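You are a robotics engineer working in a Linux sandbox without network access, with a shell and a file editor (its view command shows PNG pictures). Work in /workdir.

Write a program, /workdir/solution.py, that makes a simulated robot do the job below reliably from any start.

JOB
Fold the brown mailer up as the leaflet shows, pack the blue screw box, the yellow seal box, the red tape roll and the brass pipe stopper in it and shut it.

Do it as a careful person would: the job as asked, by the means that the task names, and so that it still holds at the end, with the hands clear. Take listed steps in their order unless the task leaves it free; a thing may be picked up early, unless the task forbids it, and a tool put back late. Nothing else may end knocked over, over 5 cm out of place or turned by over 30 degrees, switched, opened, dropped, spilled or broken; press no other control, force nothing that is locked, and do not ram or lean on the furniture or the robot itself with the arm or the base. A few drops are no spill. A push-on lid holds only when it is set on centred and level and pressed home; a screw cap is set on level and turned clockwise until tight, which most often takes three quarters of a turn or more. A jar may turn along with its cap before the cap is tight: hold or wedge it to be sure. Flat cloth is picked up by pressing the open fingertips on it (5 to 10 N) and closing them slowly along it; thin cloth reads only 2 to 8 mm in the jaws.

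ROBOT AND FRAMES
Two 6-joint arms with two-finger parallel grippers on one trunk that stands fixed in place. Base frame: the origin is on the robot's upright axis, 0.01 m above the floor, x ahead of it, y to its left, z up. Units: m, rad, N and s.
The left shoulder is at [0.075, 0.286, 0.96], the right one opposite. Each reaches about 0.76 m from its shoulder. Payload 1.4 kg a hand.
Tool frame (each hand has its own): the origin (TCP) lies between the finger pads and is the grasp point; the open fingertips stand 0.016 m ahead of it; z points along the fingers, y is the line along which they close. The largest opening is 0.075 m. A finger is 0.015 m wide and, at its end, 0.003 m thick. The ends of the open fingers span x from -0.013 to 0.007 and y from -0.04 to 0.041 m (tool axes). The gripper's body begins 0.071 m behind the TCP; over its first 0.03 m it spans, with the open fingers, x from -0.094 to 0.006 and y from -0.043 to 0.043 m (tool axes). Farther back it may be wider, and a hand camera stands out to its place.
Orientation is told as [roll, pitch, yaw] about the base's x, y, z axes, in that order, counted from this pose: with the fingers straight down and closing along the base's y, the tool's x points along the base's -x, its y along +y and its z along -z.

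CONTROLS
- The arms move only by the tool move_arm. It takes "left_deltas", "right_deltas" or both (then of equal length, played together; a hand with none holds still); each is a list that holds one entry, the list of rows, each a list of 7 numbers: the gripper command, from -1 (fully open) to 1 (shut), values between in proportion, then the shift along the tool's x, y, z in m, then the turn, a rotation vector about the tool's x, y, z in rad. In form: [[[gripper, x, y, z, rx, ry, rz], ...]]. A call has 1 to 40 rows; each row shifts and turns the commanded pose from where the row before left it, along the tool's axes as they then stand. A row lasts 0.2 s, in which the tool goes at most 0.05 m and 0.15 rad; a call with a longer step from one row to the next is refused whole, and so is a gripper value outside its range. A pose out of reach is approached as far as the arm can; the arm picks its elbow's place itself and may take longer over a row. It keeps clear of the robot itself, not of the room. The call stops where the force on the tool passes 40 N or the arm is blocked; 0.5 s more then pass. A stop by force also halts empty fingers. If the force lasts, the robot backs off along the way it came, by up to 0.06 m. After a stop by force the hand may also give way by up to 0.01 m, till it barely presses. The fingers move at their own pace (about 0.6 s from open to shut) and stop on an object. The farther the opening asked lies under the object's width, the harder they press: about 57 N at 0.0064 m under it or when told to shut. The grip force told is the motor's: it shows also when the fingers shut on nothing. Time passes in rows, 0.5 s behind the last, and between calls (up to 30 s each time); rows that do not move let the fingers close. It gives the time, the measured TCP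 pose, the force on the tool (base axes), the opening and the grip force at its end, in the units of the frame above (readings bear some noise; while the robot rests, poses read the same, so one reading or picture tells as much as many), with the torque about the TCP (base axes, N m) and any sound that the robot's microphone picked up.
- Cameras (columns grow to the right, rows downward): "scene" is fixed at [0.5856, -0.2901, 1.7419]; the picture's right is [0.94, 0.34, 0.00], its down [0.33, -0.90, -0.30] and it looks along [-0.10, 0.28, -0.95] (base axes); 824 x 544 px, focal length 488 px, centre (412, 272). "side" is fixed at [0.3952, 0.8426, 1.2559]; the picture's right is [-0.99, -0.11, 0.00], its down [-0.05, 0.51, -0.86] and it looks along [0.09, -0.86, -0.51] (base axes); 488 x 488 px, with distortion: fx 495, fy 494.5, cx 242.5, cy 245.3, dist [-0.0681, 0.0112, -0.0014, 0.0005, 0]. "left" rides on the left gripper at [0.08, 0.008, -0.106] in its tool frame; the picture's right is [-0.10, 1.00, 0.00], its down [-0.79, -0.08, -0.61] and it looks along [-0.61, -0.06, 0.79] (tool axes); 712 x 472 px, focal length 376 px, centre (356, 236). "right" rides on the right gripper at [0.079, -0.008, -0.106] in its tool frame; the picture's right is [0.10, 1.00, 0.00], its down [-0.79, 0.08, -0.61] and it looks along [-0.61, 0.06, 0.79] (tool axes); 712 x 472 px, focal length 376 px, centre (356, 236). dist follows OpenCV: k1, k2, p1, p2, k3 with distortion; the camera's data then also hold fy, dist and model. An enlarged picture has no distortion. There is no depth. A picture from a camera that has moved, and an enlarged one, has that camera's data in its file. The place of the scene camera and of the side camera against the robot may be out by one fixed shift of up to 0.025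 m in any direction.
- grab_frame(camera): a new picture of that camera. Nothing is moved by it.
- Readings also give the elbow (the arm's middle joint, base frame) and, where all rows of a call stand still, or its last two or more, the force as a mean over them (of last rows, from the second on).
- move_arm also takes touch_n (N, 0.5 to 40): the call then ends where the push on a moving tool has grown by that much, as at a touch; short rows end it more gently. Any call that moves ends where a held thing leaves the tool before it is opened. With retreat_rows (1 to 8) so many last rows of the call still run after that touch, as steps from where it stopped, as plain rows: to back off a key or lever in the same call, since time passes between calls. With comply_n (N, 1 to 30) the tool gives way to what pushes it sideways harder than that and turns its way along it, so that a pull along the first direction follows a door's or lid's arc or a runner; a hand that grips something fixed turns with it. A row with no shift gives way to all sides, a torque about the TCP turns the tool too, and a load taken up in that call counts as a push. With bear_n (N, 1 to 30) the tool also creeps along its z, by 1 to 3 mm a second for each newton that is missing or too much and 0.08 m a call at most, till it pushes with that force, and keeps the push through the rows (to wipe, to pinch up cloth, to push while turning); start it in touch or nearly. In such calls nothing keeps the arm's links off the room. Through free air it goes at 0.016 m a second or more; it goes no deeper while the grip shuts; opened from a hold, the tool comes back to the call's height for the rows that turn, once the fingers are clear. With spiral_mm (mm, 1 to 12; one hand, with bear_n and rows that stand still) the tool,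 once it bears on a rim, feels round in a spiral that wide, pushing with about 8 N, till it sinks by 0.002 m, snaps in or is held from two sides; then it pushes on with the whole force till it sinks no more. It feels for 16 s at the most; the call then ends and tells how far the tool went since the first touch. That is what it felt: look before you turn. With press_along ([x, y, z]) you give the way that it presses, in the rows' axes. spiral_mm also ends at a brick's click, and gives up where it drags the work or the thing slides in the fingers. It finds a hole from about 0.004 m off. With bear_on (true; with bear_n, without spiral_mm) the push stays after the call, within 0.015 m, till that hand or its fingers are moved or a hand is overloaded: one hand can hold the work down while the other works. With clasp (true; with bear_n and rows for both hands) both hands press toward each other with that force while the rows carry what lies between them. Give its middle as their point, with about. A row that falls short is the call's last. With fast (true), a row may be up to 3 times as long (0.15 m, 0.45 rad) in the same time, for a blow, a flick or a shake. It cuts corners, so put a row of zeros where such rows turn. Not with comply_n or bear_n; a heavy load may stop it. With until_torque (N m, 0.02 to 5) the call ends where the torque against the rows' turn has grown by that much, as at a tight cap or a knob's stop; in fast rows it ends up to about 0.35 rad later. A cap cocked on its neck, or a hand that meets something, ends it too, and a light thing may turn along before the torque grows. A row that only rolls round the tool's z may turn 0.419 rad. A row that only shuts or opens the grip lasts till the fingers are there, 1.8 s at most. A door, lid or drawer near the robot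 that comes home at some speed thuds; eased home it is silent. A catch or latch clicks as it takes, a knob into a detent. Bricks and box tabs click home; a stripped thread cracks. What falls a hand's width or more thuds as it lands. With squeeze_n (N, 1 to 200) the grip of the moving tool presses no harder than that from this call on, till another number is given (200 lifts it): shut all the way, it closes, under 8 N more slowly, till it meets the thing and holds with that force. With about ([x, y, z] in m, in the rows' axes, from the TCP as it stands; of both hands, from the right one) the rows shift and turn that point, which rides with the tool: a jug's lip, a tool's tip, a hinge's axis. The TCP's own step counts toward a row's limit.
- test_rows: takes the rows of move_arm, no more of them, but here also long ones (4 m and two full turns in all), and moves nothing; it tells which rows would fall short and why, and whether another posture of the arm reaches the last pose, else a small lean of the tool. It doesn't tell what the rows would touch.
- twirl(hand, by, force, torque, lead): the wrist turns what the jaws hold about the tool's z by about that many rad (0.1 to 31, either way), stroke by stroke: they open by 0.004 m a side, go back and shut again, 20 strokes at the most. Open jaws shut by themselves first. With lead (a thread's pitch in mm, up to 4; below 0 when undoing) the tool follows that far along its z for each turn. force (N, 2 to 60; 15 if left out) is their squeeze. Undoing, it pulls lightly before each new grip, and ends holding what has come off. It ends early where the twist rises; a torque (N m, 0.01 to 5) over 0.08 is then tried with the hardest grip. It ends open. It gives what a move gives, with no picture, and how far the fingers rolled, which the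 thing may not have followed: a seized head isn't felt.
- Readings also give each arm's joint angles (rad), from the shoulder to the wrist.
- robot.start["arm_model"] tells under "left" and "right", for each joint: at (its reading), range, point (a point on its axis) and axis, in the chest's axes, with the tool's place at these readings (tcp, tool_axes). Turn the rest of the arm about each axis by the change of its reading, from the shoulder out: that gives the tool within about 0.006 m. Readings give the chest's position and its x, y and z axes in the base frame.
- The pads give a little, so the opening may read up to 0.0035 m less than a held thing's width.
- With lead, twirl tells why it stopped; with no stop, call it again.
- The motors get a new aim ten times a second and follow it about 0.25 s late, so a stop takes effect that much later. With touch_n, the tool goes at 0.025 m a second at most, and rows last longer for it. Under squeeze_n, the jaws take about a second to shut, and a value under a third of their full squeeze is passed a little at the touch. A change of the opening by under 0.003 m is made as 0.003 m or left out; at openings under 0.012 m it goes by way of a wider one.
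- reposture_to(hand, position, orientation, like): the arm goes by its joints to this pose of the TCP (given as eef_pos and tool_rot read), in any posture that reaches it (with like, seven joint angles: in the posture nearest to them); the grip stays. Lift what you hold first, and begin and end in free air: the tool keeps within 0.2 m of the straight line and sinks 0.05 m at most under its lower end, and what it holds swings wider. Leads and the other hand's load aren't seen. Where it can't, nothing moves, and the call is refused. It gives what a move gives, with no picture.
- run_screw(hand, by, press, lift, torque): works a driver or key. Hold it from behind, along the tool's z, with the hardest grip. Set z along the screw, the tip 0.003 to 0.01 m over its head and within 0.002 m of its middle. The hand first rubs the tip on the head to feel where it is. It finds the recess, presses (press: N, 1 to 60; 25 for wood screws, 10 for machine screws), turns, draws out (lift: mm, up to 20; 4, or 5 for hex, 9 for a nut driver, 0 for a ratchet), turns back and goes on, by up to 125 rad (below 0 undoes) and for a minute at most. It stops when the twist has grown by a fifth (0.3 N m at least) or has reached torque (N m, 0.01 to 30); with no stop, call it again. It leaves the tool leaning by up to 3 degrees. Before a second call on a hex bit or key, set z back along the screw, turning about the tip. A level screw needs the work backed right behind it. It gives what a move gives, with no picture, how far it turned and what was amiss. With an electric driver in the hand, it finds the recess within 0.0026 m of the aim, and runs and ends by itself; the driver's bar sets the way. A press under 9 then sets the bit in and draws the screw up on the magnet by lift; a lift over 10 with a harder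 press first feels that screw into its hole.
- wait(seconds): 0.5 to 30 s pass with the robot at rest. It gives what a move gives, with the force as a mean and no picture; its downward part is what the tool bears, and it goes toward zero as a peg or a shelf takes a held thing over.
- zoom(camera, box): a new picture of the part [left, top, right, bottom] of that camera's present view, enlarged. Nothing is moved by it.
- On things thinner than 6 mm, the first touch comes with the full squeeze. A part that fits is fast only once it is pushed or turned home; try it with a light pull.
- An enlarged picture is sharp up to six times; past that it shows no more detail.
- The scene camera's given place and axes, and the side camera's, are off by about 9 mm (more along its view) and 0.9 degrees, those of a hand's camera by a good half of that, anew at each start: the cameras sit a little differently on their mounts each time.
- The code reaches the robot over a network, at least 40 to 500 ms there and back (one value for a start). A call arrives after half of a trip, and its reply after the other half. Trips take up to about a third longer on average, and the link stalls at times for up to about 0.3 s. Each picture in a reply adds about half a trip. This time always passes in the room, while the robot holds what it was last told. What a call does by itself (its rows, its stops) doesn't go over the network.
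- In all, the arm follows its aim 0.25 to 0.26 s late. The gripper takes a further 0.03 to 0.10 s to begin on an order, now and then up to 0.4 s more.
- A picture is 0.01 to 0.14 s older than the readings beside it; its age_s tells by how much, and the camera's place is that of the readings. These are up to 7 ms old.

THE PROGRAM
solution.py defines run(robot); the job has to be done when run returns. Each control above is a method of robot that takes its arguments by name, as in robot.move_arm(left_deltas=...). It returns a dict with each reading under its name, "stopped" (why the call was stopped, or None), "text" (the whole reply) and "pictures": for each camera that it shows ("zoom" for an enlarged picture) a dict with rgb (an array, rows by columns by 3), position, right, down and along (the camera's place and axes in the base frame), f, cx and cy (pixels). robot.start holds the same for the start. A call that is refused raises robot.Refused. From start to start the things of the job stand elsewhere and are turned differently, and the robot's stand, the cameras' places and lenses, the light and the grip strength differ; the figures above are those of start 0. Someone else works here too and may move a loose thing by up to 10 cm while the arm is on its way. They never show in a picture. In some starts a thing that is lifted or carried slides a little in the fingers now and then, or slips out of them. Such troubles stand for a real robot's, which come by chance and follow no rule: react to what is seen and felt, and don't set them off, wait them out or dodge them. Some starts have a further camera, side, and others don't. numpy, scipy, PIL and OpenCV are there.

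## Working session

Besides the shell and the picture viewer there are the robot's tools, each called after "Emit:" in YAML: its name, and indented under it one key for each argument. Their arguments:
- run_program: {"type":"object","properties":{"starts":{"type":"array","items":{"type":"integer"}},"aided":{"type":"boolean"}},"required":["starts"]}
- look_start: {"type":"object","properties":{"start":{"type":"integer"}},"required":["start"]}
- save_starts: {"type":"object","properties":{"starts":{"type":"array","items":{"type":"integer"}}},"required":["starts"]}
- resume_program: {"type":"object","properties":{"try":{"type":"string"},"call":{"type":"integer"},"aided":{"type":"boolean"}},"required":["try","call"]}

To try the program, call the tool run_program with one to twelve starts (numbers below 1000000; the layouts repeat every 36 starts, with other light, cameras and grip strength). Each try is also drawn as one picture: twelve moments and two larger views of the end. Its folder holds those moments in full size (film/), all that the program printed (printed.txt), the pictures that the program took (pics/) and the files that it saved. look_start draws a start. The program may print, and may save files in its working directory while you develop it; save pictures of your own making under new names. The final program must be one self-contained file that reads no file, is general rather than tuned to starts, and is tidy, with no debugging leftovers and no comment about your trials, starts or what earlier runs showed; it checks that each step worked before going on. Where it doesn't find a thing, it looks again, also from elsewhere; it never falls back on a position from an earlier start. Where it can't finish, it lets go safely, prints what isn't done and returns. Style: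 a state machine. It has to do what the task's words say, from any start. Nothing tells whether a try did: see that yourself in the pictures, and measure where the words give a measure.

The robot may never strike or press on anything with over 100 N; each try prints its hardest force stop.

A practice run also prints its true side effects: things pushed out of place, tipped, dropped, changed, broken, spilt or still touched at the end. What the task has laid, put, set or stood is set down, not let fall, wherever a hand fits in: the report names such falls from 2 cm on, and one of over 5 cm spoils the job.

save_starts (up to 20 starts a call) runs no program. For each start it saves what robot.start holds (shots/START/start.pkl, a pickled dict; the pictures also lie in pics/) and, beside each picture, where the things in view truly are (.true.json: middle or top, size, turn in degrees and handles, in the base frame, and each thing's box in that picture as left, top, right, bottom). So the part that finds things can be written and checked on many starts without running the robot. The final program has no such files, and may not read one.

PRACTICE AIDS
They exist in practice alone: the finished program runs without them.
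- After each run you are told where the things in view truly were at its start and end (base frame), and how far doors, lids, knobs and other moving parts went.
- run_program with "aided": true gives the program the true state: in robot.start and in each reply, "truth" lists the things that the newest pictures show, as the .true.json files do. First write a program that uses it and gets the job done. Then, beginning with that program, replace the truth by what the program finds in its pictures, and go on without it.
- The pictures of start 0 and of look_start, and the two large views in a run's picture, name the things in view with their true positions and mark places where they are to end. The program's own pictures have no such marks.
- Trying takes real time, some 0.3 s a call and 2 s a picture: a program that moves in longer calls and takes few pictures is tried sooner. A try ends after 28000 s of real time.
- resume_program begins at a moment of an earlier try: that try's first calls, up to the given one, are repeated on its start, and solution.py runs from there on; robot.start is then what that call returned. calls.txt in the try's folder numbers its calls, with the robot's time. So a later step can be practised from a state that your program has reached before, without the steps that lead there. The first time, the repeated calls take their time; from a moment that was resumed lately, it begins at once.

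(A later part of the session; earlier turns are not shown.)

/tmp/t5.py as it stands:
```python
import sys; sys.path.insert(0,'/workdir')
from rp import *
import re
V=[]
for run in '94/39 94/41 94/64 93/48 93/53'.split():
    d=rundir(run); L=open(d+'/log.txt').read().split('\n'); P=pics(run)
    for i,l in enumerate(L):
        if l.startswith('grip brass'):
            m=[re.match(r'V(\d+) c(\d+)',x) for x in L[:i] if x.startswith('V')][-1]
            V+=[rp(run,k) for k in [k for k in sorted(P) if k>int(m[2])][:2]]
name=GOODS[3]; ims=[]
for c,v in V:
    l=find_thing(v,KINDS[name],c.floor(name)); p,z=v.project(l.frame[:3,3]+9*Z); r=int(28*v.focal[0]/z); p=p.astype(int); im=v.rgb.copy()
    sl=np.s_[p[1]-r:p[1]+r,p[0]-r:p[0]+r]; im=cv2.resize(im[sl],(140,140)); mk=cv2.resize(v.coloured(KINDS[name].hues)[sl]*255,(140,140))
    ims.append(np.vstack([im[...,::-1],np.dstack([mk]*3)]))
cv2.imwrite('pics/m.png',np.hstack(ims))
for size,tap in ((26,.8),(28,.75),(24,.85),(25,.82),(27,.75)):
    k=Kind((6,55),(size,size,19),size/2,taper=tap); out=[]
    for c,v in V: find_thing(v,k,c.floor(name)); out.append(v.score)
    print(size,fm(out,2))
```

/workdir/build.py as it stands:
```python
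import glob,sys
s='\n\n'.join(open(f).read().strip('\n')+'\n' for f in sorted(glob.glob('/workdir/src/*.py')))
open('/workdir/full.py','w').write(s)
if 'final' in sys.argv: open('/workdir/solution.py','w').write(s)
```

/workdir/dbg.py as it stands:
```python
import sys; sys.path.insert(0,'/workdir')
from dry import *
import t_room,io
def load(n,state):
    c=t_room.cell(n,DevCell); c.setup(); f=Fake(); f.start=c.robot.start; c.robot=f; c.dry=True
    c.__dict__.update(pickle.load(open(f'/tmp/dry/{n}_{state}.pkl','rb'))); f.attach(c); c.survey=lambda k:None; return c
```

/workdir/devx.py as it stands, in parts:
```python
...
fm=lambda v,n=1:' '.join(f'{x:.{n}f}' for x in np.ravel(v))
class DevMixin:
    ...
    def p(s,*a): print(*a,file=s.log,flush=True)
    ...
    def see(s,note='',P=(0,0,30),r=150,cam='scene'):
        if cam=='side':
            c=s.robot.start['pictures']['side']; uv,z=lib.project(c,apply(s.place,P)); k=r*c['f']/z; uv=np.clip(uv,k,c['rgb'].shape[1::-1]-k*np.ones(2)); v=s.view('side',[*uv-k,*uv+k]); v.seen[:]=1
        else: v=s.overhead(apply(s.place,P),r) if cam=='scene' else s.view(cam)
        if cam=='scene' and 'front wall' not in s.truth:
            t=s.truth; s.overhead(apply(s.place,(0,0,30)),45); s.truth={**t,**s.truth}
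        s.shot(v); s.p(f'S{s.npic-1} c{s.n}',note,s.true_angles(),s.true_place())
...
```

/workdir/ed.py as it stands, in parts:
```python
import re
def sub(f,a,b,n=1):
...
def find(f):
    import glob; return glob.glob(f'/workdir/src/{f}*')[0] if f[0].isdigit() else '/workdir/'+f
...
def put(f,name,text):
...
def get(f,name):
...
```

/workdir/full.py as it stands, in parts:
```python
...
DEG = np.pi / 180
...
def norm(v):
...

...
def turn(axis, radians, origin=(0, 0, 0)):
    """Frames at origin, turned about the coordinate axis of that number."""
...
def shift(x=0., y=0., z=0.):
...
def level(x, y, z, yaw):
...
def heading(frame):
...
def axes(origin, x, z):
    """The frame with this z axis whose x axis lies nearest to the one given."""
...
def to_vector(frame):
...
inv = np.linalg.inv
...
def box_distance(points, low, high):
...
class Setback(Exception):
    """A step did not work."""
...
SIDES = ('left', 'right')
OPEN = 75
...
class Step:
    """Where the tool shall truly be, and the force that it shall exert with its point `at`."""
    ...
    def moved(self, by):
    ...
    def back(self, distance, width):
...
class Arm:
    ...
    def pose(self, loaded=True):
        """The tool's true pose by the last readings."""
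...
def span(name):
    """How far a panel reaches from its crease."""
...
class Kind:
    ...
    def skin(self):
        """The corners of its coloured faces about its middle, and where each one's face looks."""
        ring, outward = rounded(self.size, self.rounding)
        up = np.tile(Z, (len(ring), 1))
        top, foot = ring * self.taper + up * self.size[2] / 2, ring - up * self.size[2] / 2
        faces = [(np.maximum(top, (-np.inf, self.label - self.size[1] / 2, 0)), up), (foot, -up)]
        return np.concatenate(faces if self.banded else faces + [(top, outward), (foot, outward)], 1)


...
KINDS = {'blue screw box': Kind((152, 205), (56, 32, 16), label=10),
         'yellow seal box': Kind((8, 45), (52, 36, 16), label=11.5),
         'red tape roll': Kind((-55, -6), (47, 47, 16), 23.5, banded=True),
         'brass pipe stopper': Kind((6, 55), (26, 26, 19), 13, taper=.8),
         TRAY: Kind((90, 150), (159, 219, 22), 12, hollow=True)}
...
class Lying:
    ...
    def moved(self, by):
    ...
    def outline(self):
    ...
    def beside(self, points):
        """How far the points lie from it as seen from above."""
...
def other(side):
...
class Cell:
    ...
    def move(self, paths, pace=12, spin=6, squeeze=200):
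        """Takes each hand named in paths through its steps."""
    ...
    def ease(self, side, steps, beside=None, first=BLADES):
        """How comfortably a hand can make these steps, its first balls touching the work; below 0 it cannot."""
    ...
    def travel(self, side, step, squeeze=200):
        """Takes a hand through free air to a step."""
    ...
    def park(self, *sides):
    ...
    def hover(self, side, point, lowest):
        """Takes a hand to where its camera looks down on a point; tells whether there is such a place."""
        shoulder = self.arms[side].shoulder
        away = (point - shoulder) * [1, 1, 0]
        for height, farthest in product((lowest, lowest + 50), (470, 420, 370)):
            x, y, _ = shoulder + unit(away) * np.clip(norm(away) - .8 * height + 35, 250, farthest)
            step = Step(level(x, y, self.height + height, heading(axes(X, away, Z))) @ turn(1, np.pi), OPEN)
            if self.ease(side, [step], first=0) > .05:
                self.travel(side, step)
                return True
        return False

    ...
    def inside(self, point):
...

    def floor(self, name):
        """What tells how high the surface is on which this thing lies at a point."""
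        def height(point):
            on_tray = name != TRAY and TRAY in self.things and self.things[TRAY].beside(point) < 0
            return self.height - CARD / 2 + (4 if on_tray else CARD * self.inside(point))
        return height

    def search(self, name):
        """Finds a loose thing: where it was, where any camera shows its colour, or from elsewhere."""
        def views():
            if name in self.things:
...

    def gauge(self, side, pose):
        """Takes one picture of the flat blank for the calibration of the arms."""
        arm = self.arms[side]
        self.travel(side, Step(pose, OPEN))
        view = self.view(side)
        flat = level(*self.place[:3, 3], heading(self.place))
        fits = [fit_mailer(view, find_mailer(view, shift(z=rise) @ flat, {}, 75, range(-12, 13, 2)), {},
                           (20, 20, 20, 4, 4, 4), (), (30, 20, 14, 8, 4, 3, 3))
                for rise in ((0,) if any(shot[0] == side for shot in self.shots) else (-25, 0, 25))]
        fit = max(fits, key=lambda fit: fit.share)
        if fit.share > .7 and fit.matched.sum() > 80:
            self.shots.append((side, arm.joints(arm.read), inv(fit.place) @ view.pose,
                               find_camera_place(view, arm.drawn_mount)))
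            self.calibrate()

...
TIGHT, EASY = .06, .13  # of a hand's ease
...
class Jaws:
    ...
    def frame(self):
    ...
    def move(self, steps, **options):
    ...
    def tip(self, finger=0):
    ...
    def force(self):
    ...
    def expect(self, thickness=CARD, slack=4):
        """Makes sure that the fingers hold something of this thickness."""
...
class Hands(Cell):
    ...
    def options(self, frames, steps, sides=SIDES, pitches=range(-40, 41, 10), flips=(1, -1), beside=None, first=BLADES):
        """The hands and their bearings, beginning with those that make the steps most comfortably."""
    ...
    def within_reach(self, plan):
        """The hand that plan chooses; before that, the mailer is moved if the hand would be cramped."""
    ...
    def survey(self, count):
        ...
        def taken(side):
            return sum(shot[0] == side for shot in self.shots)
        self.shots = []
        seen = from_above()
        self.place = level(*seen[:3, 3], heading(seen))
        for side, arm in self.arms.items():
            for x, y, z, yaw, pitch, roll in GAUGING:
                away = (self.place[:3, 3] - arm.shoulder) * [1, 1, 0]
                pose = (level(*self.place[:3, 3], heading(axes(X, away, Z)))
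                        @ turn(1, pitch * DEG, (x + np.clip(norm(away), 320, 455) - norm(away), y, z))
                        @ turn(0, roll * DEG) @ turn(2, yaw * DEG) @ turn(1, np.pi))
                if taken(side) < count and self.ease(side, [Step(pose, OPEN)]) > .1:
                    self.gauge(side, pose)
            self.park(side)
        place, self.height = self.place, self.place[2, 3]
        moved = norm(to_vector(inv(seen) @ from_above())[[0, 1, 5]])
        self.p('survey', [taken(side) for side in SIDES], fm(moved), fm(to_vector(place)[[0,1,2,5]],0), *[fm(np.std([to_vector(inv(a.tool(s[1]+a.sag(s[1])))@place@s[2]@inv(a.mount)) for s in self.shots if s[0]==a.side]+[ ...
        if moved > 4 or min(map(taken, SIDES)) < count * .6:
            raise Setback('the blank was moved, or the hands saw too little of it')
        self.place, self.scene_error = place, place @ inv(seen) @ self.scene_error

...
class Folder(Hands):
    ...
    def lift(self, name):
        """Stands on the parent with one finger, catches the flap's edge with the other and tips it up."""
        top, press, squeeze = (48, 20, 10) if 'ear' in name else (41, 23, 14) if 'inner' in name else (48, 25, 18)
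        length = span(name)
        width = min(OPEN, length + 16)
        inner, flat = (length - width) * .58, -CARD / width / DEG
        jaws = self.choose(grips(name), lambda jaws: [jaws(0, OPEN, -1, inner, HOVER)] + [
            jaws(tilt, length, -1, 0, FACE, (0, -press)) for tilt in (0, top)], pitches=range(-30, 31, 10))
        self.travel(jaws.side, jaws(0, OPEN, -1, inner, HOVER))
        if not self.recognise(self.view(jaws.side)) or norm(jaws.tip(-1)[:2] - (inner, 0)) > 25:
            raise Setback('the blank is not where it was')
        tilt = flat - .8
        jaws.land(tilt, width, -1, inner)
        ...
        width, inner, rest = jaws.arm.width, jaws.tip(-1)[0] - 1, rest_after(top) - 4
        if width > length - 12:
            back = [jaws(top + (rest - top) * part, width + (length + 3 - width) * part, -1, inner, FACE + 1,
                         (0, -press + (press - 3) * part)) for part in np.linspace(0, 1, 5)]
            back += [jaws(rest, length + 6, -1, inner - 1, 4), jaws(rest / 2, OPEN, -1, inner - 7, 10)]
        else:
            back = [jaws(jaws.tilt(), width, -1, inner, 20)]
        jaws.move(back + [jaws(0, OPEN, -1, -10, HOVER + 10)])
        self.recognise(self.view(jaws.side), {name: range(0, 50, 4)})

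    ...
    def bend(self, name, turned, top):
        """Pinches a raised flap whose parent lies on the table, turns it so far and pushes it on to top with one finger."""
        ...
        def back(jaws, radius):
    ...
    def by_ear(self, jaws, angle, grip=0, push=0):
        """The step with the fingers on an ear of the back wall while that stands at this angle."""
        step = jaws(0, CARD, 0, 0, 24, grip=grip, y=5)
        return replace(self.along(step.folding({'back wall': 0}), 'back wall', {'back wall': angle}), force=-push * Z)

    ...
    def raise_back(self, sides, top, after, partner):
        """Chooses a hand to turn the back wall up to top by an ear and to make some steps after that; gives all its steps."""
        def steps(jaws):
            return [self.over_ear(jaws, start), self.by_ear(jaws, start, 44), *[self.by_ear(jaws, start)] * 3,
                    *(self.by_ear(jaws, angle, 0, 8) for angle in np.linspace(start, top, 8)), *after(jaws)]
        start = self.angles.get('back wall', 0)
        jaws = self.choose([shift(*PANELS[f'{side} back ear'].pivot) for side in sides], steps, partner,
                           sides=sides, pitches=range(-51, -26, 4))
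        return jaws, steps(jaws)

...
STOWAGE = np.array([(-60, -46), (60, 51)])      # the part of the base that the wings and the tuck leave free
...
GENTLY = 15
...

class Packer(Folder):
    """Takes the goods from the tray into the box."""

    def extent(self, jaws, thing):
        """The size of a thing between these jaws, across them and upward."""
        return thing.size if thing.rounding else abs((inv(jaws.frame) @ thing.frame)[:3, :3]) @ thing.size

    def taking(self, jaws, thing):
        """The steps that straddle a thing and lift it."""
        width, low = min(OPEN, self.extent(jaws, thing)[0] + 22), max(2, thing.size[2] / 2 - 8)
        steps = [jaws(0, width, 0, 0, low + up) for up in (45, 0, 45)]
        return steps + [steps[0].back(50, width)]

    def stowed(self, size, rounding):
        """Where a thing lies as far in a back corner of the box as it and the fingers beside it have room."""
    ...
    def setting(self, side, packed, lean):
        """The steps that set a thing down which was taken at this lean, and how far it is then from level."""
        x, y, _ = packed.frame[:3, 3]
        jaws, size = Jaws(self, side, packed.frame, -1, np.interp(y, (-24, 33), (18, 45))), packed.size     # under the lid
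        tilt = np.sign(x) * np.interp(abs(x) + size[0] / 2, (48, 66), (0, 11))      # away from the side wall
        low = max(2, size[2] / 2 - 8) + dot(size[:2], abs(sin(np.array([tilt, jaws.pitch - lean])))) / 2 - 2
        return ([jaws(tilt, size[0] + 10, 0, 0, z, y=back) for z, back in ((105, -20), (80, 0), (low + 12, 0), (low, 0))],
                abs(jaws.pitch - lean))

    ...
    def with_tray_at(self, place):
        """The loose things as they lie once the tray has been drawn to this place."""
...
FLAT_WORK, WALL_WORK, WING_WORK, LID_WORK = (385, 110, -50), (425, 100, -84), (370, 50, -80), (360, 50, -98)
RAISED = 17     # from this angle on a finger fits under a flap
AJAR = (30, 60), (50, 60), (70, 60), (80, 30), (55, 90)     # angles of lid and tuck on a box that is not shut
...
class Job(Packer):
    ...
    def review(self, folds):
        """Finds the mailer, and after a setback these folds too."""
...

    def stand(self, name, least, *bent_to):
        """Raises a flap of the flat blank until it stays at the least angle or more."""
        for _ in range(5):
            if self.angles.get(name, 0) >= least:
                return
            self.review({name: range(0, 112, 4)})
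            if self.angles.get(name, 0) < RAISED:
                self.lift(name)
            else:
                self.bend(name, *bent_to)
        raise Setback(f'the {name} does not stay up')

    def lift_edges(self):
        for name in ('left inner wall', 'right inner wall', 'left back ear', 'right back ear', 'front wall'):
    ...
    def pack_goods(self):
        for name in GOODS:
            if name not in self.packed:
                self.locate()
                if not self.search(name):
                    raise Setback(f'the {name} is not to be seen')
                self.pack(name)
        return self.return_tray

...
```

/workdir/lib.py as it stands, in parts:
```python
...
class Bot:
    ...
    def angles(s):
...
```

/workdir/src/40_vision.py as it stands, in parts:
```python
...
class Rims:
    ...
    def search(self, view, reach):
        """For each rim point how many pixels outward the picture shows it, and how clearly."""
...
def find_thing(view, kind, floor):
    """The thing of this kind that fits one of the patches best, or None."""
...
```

View /workdir/pics/m.png

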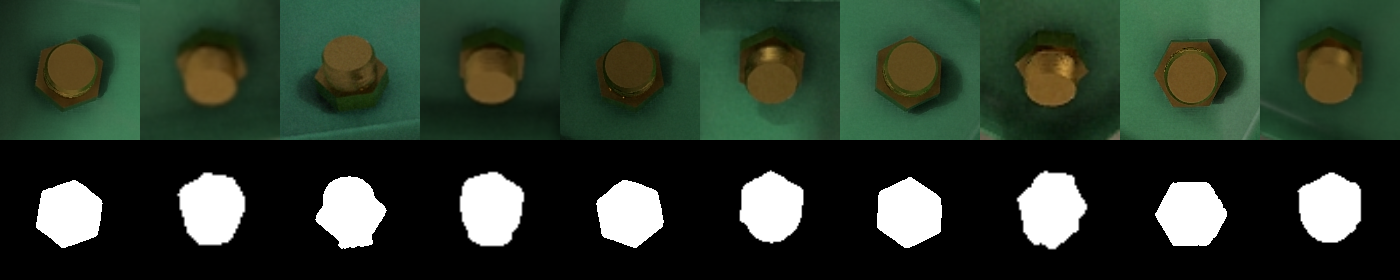

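```bash
cd /workdir && python3 - <<'E'
from ed import *
sub('35','''        return np.concatenate(faces if self.banded else faces + [(top, outward), (foot, outward)], 1)''',
'''        sides = [(edge, outward + up * (1 - self.taper)) for edge in (top, foot) if not self.banded]
        return np.concatenate(faces + sides, 1)''')
# survey
sub('60','''                pose = (level(*self.place[:3, 3], heading(axes(X, away, Z)))
                        @ turn(1, pitch * DEG, (x + np.clip(norm(away), 320, 455) - norm(away), y, z))
                        @ turn(0, roll * DEG) @ turn(2, yaw * DEG) @ turn(1, np.pi))
                if taken(side) < count and self.ease(side, [Step(pose, OPEN)]) > .1:
                    self.gauge(side, pose)
''','''                step = Step(level(*self.place[:3, 3], heading(axes(X, away, Z)))
                            @ turn(1, pitch * DEG, (x + np.clip(norm(away), 320, 455) - norm(away), y, z))
                            @ turn(0, roll * DEG) @ turn(2, yaw * DEG) @ turn(1, np.pi), OPEN)
                steps = [step.moved(shift(far, arm.sign * far / 2, far / 4)) for far in range(0, 161, 20)]    # off the trunk
                steps = [step for step in steps if self.ease(side, [step]) > .1]
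                if steps and taken(side) < count:
                    self.gauge(side, steps[0])
''')
sub('50','def gauge(self, side, pose)','def gauge(self, side, step)')
sub('50','''        self.travel(side, Step(pose, OPEN))
        view = self.view(side)
        flat''','''        self.travel(side, step)
        view = self.view(side)
        flat''')
sub('60','min(map(taken, SIDES)) < count * .6','min(map(taken, SIDES)) < count / 2')
# lift
sub('70','''        length = span(name)
        width = min(OPEN, length + 16)''','''        length, top = span(name), top - max(0, self.angles.get(name, 0)) * .8
        width = min(OPEN, length + 16)''')
sub('70','{name: range(0, 50, 4)}','{name: range(0, 90, 4)}')
put('90','stand','''
    def stand(self, name, least, *bent_to):
        """Raises a flap of the flat blank until it stays at the least angle or more."""
        for _ in range(5):
            if self.angles.get(name, 0) >= least:
                return
            self.review({name: range(0, 112, 4)})
            if self.angles.get(name, 0) < RAISED:
                self.lift(name)
            elif self.angles[name] < least:
                self.bend(name, *bent_to)
        raise Setback(f'the {name} does not stay up')
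''')
sub('90','RAISED = 17 ','RAISED = 16 ')
# back wall
sub('70','grip=grip, y=5)','grip=grip, y=7)')
sub('70','sides=sides, pitches=range(-51, -26, 4))','sides=sides, pitches=range(-51, -42 if partner else -26, 4))')
sub('70','''"""Chooses a hand to turn the back wall up to top by an ear and to make some steps after that; gives all its steps."""''',
'''"""Chooses a hand to turn the back wall up to top by an ear and to make some steps after that; gives all its steps.

        One that holds the wall for a partner has to stay steep, above the front ear.
        """''')
# packing
sub('50','''        eased = re.search(r'row (\\d+).*left the tool', trouble or '')     # card that gives way feels like a loss
''','''        eased = (not any(arm.load for arm in self.arms.values())        # card that gives way feels like a loss
                 and re.search(r'row (\\d+).*left the tool', trouble or ''))
''')
put('80','taking','''
    def taking(self, jaws, thing):
        """The steps that come down over a thing and straddle it."""
        width = min(OPEN, self.extent(jaws, thing)[0] + 22)
        steps = [jaws(0, width, 0, 0, grip_height(thing) + up, y=3) for up in (45, 0)]
        return [steps[0].back(50, width), *steps]
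''')
sub('80','low = max(2, size[2] / 2 - 8) + dot','low = grip_height(packed) + dot')
sub('80',"(low + 12, 0), (low, 0))]","(low + 12, 1), (low, 1))]")
sub('80',"/ 2 - 2\n","/ 2 - 1\n")
sub('80','''class Packer(Folder):''','''def grip_height(thing):
    return max(0, thing.size[2] / 2 - 10)


class Packer(Folder):''')
put('80','pack','''
    def lay(self, jaws, path):
        """Carries what the hand holds down these steps, lets go of it and comes back."""
        held = jaws.arm.width
        self.travel(jaws.side, replace(path[0], width=0), GENTLY)
        jaws.expect(held, 6)
        jaws.move([replace(step, width=0) for step in path[1:]], pace=10, squeeze=GENTLY)
        jaws.expect(held, 6)
        jaws.arm.load = 0
        jaws.move(path[-1:] * 3 + path[::-1])

    def pack(self, name):
        """Takes a thing, after a last look at it by the hand's camera, and sets it down in the box."""
        errand = self.within_reach(lambda: self.errand(name))
        jaws, side, arm, before = errand.jaws, errand.jaws.side, errand.jaws.arm, self.things[name]
        self.park(other(side))
        if not self.hover(side, before.frame[:3, 3], 100):
            self.travel(side, replace(self.taking(jaws, before)[0], width=OPEN))
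        thing = find_thing(self.view(side), KINDS[name], self.floor(name)) or self.search(name) and self.things[name]
        if not thing or norm(thing.frame[:3, 3] - before.frame[:3, 3]) > 20:
            raise Setback(f'the {name} is not where it was')
        turned = 0 if thing.rounding else (heading(thing.frame) - heading(jaws.frame) + 45) % 90 - 45
        jaws.local = inv(self.place) @ level(*thing.frame[:3, 3], heading(jaws.frame) + turned)
        size, path = self.extent(jaws, thing), self.taking(jaws, thing)
        self.travel(side, path[1])
        jaws.move([replace(path[2], force=-3 * Z)] * 2)
        jaws.move([replace(path[2], width=0)], squeeze=GENTLY)
        self.p('grip', name, side, jaws.pitch, fm(size[:2],0), fm(arm.width), fm(jaws.tip()), fm(jaws.force()[2],0), 'd', fm(thing.frame[:3, 3] - before.frame[:3, 3],0))
        jaws.expect(size[0], 9)
        arm.load = norm(size[:2]) / 2
        try:
            jaws.move([replace(step, width=0) for step in path[::-1]], squeeze=GENTLY)
            self.lay(jaws, errand.steps)
        except Setback:
            if arm.load and arm.width > 10:
                self.lay(jaws, path)
            else:
                self.things[name] = thing.moved(shift(*(arm.pose() - thing.frame)[:2, 3]))
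            raise
        self.see(f'set {to_vector(errand.packed.frame)[[0,1,5]]} {errand.askew:.0f}', cam=side)
        self.packed[name] = errand.packed
        del self.things[name]

    def settle(self, name):
        """Packs a thing, unless it has slipped into the box and lies well there, or out of sight or reach."""
        seen, thing = self.search(name), self.things.get(name)
        if thing and self.inside(thing.frame[:3, 3]):
            packed = thing.moved(inv(self.place))
            if not seen or box_distance(packed.outline()[:, :2], *STOWAGE).max() < 5 or self.errand(name).ease < TIGHT:
                self.packed[name] = packed
                del self.things[name]
                return
        if not seen:
            raise Setback(f'the {name} is not to be seen')
        self.pack(name)
''')
sub('90','''                if not self.search(name):
                    raise Setback(f'the {name} is not to be seen')
                self.pack(name)
''','''                self.settle(name)
''')
E
python3 build.py; python3 /tmp/t5.py; cat dry.py
```

```text
26 0.89 0.84 0.72 0.89 0.84 0.78 0.91 0.83 0.87 0.74
28 0.78 0.77 0.62 0.82 0.72 0.68 0.80 0.75 0.86 0.64
24 0.75 0.89 0.81 0.94 0.78 0.86 0.69 0.88 0.64 0.82
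25 0.83 0.88 0.77 0.92 0.85 0.83 0.82 0.86 0.74 0.79
27 0.88 0.83 0.70 0.88 0.82 0.76 0.89 0.81 0.94 0.72
"""offline run of solution.py with a perfect arm and no vision"""
import sys,os; sys.path.insert(0,'/workdir'); os.makedirs('/tmp/dry',exist_ok=True); os.chdir('/tmp/dry')
from devx import *
def rec(c,v,free=None):
    for n in free or (): c.angles.setdefault(n,28)
    return True
class Fake:
    dry=True
    class Refused(Exception): pass
    def attach(s,c):
        s.c=c; s.T={h:a.order.copy() for h,a in c.arms.items()}; s.w={h:a.width for h,a in c.arms.items()}; s.t=0
        c.log=sys.stdout; c.verbose='v' in sys.argv
        Jaws.land=lambda j,t,w,f,x,z=FACE:j.move([j(t,w,f,x,z)]); Jaws.expect=lambda *a:None; DevCell.save=lambda s:None; DevCell.see=lambda *a,**k:None
        DevCell.recognise=rec; DevCell.view=lambda *a:None; DevCell.search=lambda c,n:c.park(*SIDES) or True; full.find_thing=lambda v,k,f:next(t for n,t in c.things.items() if KINDS[n] is k); DevCell.seat_lid=lambda c:c.press_lid() and None; DevCell.seat_lid.__name__='seat_lid'
        def mv(c,paths,**k):
            DevMixin.move(c,paths,**k)
            for h,p in paths.items(): c.arms[h].read=c.arms[h].tool(c.arms[h].aim([replace(p[-1],force=np.zeros(3))])[1][0])
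        DevCell.move=mv
    def wait(s,**k): return s.move_arm()
    def move_arm(s,**k):
        r=dict(text='',stopped=None); s.c.heard+='click click'
        for h in SIDES:
            for row in k.get(h+'_deltas',[[]])[0]:
                assert norm(np.array(row[1:4]))<=.05 and norm(np.array(row[4:]))<=.15,row
                s.T[h]=s.T[h]@from_vector(np.array(row[1:])/np.repeat([.001,DEG],3)); s.w[h]=max(2.3,(1-row[0])*37.5)
            r.update({h+'_eef_pos':s.T[h][:3,3]/1000,h+'_tool_rot':Rotation.from_matrix(s.T[h][:3,:3]*[-1,1,-1]).as_euler('xyz'),h+'_ft_force':[0,0,6.],h+'_wrist_torque':[0,0,0.],h+'_width':s.w[h]/1000,h+'_grasp_force':0})
        return r
import time
if __name__=='__main__': import solution; t=time.time(); f=Fake(); solution.run(f); print('dry ok',f.c.n,round(time.time()-t))
```

```bash
cd /workdir && python3 - <<'E'
from ed import *
sub('35','(26, 26, 19), 13, taper=.8','(25, 25, 19), 12.5, taper=.82')
put('50','floor','''
    def floor(self, name):
        """What tells how high the surface is on which this thing lies at a point: nan where a packed one lies."""
        def height(point):
            if any(packed.moved(self.place).beside(point) < 0 for packed in self.packed.values()):
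                return np.nan
            on_tray = name != TRAY and TRAY in self.things and self.things[TRAY].beside(point) < 0
            return self.height - CARD / 2 + (4 if on_tray else CARD * self.inside(point))
        return height
''')
E
./fr 4; OMP_NUM_THREADS=1 timeout 570 python3 plan36.py "[0,1,3,4,5,7,10,16,19,24,28,30,32,35]" turn_front_ears fold_right_wing > /tmp/p36.txt; cut -c1-200 /tmp/p36.txt
```

```text
0: ok 84s tfe:425,100,-84 bt:False,0.03 bt:False,0.03 bt:False,0.03 bt:385,268,-45 T477,-37,ri pg:False,0.07 T637,-181,ri
1: ok 65s tfe:425,100,-84 bt:405,42,-90 T537,-170,ri T577,-154,ri
3: ok 70s tfe:415,116,-84 bt:False,0.03 bt:False,0.03 bt:False,0.03 bt:325,188,-39 T489,5,ri pg:False,0.07 T609,-75,ri
4: ok 13s tfe:425,116,-84 bt:325,252,-39 T536,131,l T666,83,l
5: ok 32s tfe:425,100,-84 bt:355,90,-90 pg:False,0.07
7: ok 26s tfe:415,100,-84 bt:365,122,-102 T488,-60,ri pg:False,0.07 T638,-108,ri
10: ok 58s tfe:425,100,-84 bt:False,0.03 bt:False,0.03 bt:375,252,-33 T520,30,ri pg:False,0.07 T640,-50,ri
16: FAIL bring_tray/['fetch_tray']: there is no place for the tray within reach 9s tfe:425,100,-84 bt:False,0.03 bt:False,0.03 bt:False,0.03 bt:False,0.03
19: ok 22s tfe:425,100,-84 bt:False,0.03 bt:345,268,-39 T475,44,ri T645,-52,ri
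24: ok 29s tfe:425,100,-84 bt:345,236,-51 T530,96,ri pg:False,0.07 T680,64,ri
28: ok 28s tfe:425,116,-84 bt:False,0.03 bt:False,0.03 bt:345,268,-51 T509,94,l pg:False,0.07 T619,-34,l
30: ok 39s tfe:395,116,-90 bt:355,90,-90 T515,-95,ri pg:False,0.07 T585,-79,ri
32: ok 44s tfe:405,100,-84 bt:375,236,-51 T522,48,ri T612,16,ri
35: ok 14s tfe:415,100,-84 bt:False,0.03 bt:345,268,-51 T504,88,ri pg:False,0.07 T654,24,ri
```

```bash
cd /workdir && python3 - <<'E'
from ed import *
sub('80',"(low + 12, 1), (low, 1))]","(low + 12, 0), (low, 0))]")
E
./fr 4; OMP_NUM_THREADS=1 timeout 570 python3 plan36.py "[7,16,24,35]" bring_tray fold_right_wing > /tmp/p36.txt; cut -c1-200 /tmp/p36.txt; cat m4.py; python3 m4.py 16 | tail -12 | cut -c1-200
```

```text
7: ok 21s bt:365,122,-102 T488,-60,ri T638,-108,ri
16: FAIL bring_tray/['fetch_tray']: there is no place for the tray within reach 5s bt:False,0.03 bt:False,0.03 bt:False,0.03 bt:False,0.03
24: ok 31s bt:345,268,-51 T530,96,l T680,64,l
35: ok 13s bt:False,0.03 bt:325,252,-39 T504,88,ri T654,24,ri
from dbg import *
n=int(sys.argv[1]); c=load(n,'bring_tray')
print(to_vector(c.place), to_vector(c.things[TRAY].frame))
oe=DevCell.errand; oh=DevCell.tray_hand
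def pk(c,name,sides):
    e=oe(c,name,sides)
    if e.ease<TIGHT:
        th=c.things[name]; c.handled=name; j=e.jaws; print('  ',name[:5],fm(th.frame[:2,3],0),f'{e.ease:.2f}',j and (j.pitch,why(c,j.side,c.taking(j,th))[:62],why(c,j.side,e.steps)[:62])); c.handled=None
    return e
def th(c,g):
    r=oh(c,g); print('   tray',fm(g[:2,3],0),f'{r[0].ease:.2f}',r[0].side,r[0].pitch,why(c,r[0].side,r[1])[:60]); return r
DevCell.errand=pk; DevCell.tray_hand=th
def br(c,rate,least):
    p=c.place
    g=rate.__closure__[rate.__code__.co_freevars.index('goal')].cell_contents; print('goal',fm(g[:2,3],0))
    for d in ((0,0,0),(0,50,0)):
        x,y,yaw=np.add(c.station,d); c.place=level(x,y,c.height,yaw); print(' box',x,y,yaw,f'{rate():.2f}')
    c.place=p; return False
DevCell.bring=br
try: c.fetch_tray()
except Setback as e: print(e)
[425. 100. 745.   0.   0. -84.] [ 664.5  -46.6  743.6   -0.    -0.  -135.9]Traceback (most recent call last):
  File "/workdir/m4.py", line 20, in <module>
    try: c.fetch_tray()
         ~~~~~~~~~~~~^^
  File "/workdir/full.py", line 1997, in fetch_tray
    if rate() > TIGHT or self.bring(rate, TIGHT / 2, False):
                         ~~~~~~~~~~^^^^^^^^^^^^^^^^^^^^^^^^
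TypeError: br() takes 3 positional arguments but 4 were given
```

```bash
cd /workdir && sed -i 's/def br(c,rate,least):/def br(c,rate,least,keen):/; s/for d in ((0,0,0),(0,50,0)):/for d in ((0,0,0),(0,50,0),(-50,32,6),(-30,48,0)) if c.station[1]>200 else ():/' m4.py; python3 m4.py 16 | tail -22 | cut -c1-200
```

```text
goal 445 49
goal 495 65
 box 375 220 -45 -0.19
   yello 563 43 -1.00 None
 box 375 270 -45 -1.00
   yello 563 43 -1.00 None
 box 325 252 -39 -1.00
   yello 563 43 -1.00 None
 box 345 268 -45 -1.00
goal 515 129
 box 375 220 -45 -0.51
 box 375 270 -45 -0.16
   yello 583 107 -1.00 None
 box 325 252 -39 -1.00
   yello 583 107 -1.00 None
 box 345 268 -45 -1.00
goal 415 65
 box 375 220 -45 -0.67
 box 375 270 -45 -0.32
 box 325 252 -39 -0.23
 box 345 268 -45 -0.20
there is no place for the tray within reach
```

```bash
cd /workdir && cat > /tmp/m9.py <<'E'
import sys; sys.path.insert(0,'/workdir')
from dbg import *
c=load(16,'bring_tray'); tray=c.things[TRAY]; things=c.things
print({n[:4]:fm(to_vector(t.frame)[[0,1,5]],0) for n,t in things.items()})
for g in ((495,65),(515,129)):
    c.things=things; goal=tray.frame.copy(); goal[:2,3]=g; c.things=c.with_tray_at(goal); c.place=level(325,252,c.height,-39)
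    n=GOODS[1]; th=c.things[n]; c.handled=n; del c.things[GOODS[0]]
    for j in c.options([inv(c.place)@th.frame@turn(2,y*DEG) for y in range(0,360,90)],lambda j:c.taking(j,th),['left'],(14,22,30,38),[-1],first=ENDS)[:4]:
        print(g,j.pitch,fm(heading(j.frame),0),fm(j.ease,2),why(c,'left',c.taking(j,th)))
E
python3 /tmp/m9.py
```

```text
{'gree': '665 -47 -136', 'blue': '648 -71 -132', 'yell': '733 -69 -132', 'red ': '649 20 -136', 'bras': '590 -25 -136'}
(495, 65) 22 -132 -0.03 lee 0.16(J1s@1o) trunk 68 oth 68 clut -1 card 46:rlw/53@0 q 58 46 54 84 -15 69 45 44 84 -15
(495, 65) 30 -132 -0.05 lee 0.57(J1s@1o) trunk 81 oth 81 clut -1 card 36:rlw/53@0 q 46 70 34 82 -15 60 67 25 82 -14
(495, 65) 38 -132 -0.06 lee 0.85(J1s@1o) trunk 89 oth 89 clut -1 card 33:T/53@2 q 39 87 17 79 -15 54 81 8 80 -14
(495, 65) 14 -132 -1.29 lee -0.30(J1s@2o) trunk 44 oth 44 clut 3 card 55:rlw/53@1 q 75 14 78 86 -15 85 14 68 86 -14
(515, 129) 38 -42 -0.03 lee -0.03(J1s@0o) trunk 63 oth 63 clut 5 card 33:T/53@2 q 69 29 73 127 76 73 41 56 127 72
(515, 129) 22 -132 -0.14 lee 0.24(J1s@1o) trunk 71 oth 71 clut -1 card -3:rlw/53@0 q 56 49 54 81 -22 67 50 43 82 -21
(515, 129) 38 -132 -1.14 lee 0.86(J1s@1o) trunk 89 oth 89 clut -1 card -23:rlw/53@0 q 39 88 19 74 -22 54 82 9 75 -20
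(515, 129) 30 -132 -1.18 lee 0.61(J1s@1o) trunk 83 oth 83 clut -1 card -24:rlw/53@0 q 46 72 35 78 -22 59 69 25 78 -21
```

```bash
cd /workdir && python3 - <<'E'
from ed import *
sub('80',"self.extent(jaws, thing)[0] + 22)","self.extent(jaws, thing)[0] + 17)")
E
./fr 4; OMP_NUM_THREADS=1 timeout 570 python3 plan36.py "[16,4]" bring_tray fold_right_wing | cut -c1-200
```

```text
16: ok 22s bt:False,0.03 bt:345,252,-45 T495,65,ri T665,-47,ri
4: ok 9s bt:325,252,-39 T536,131,l T666,83,l
```

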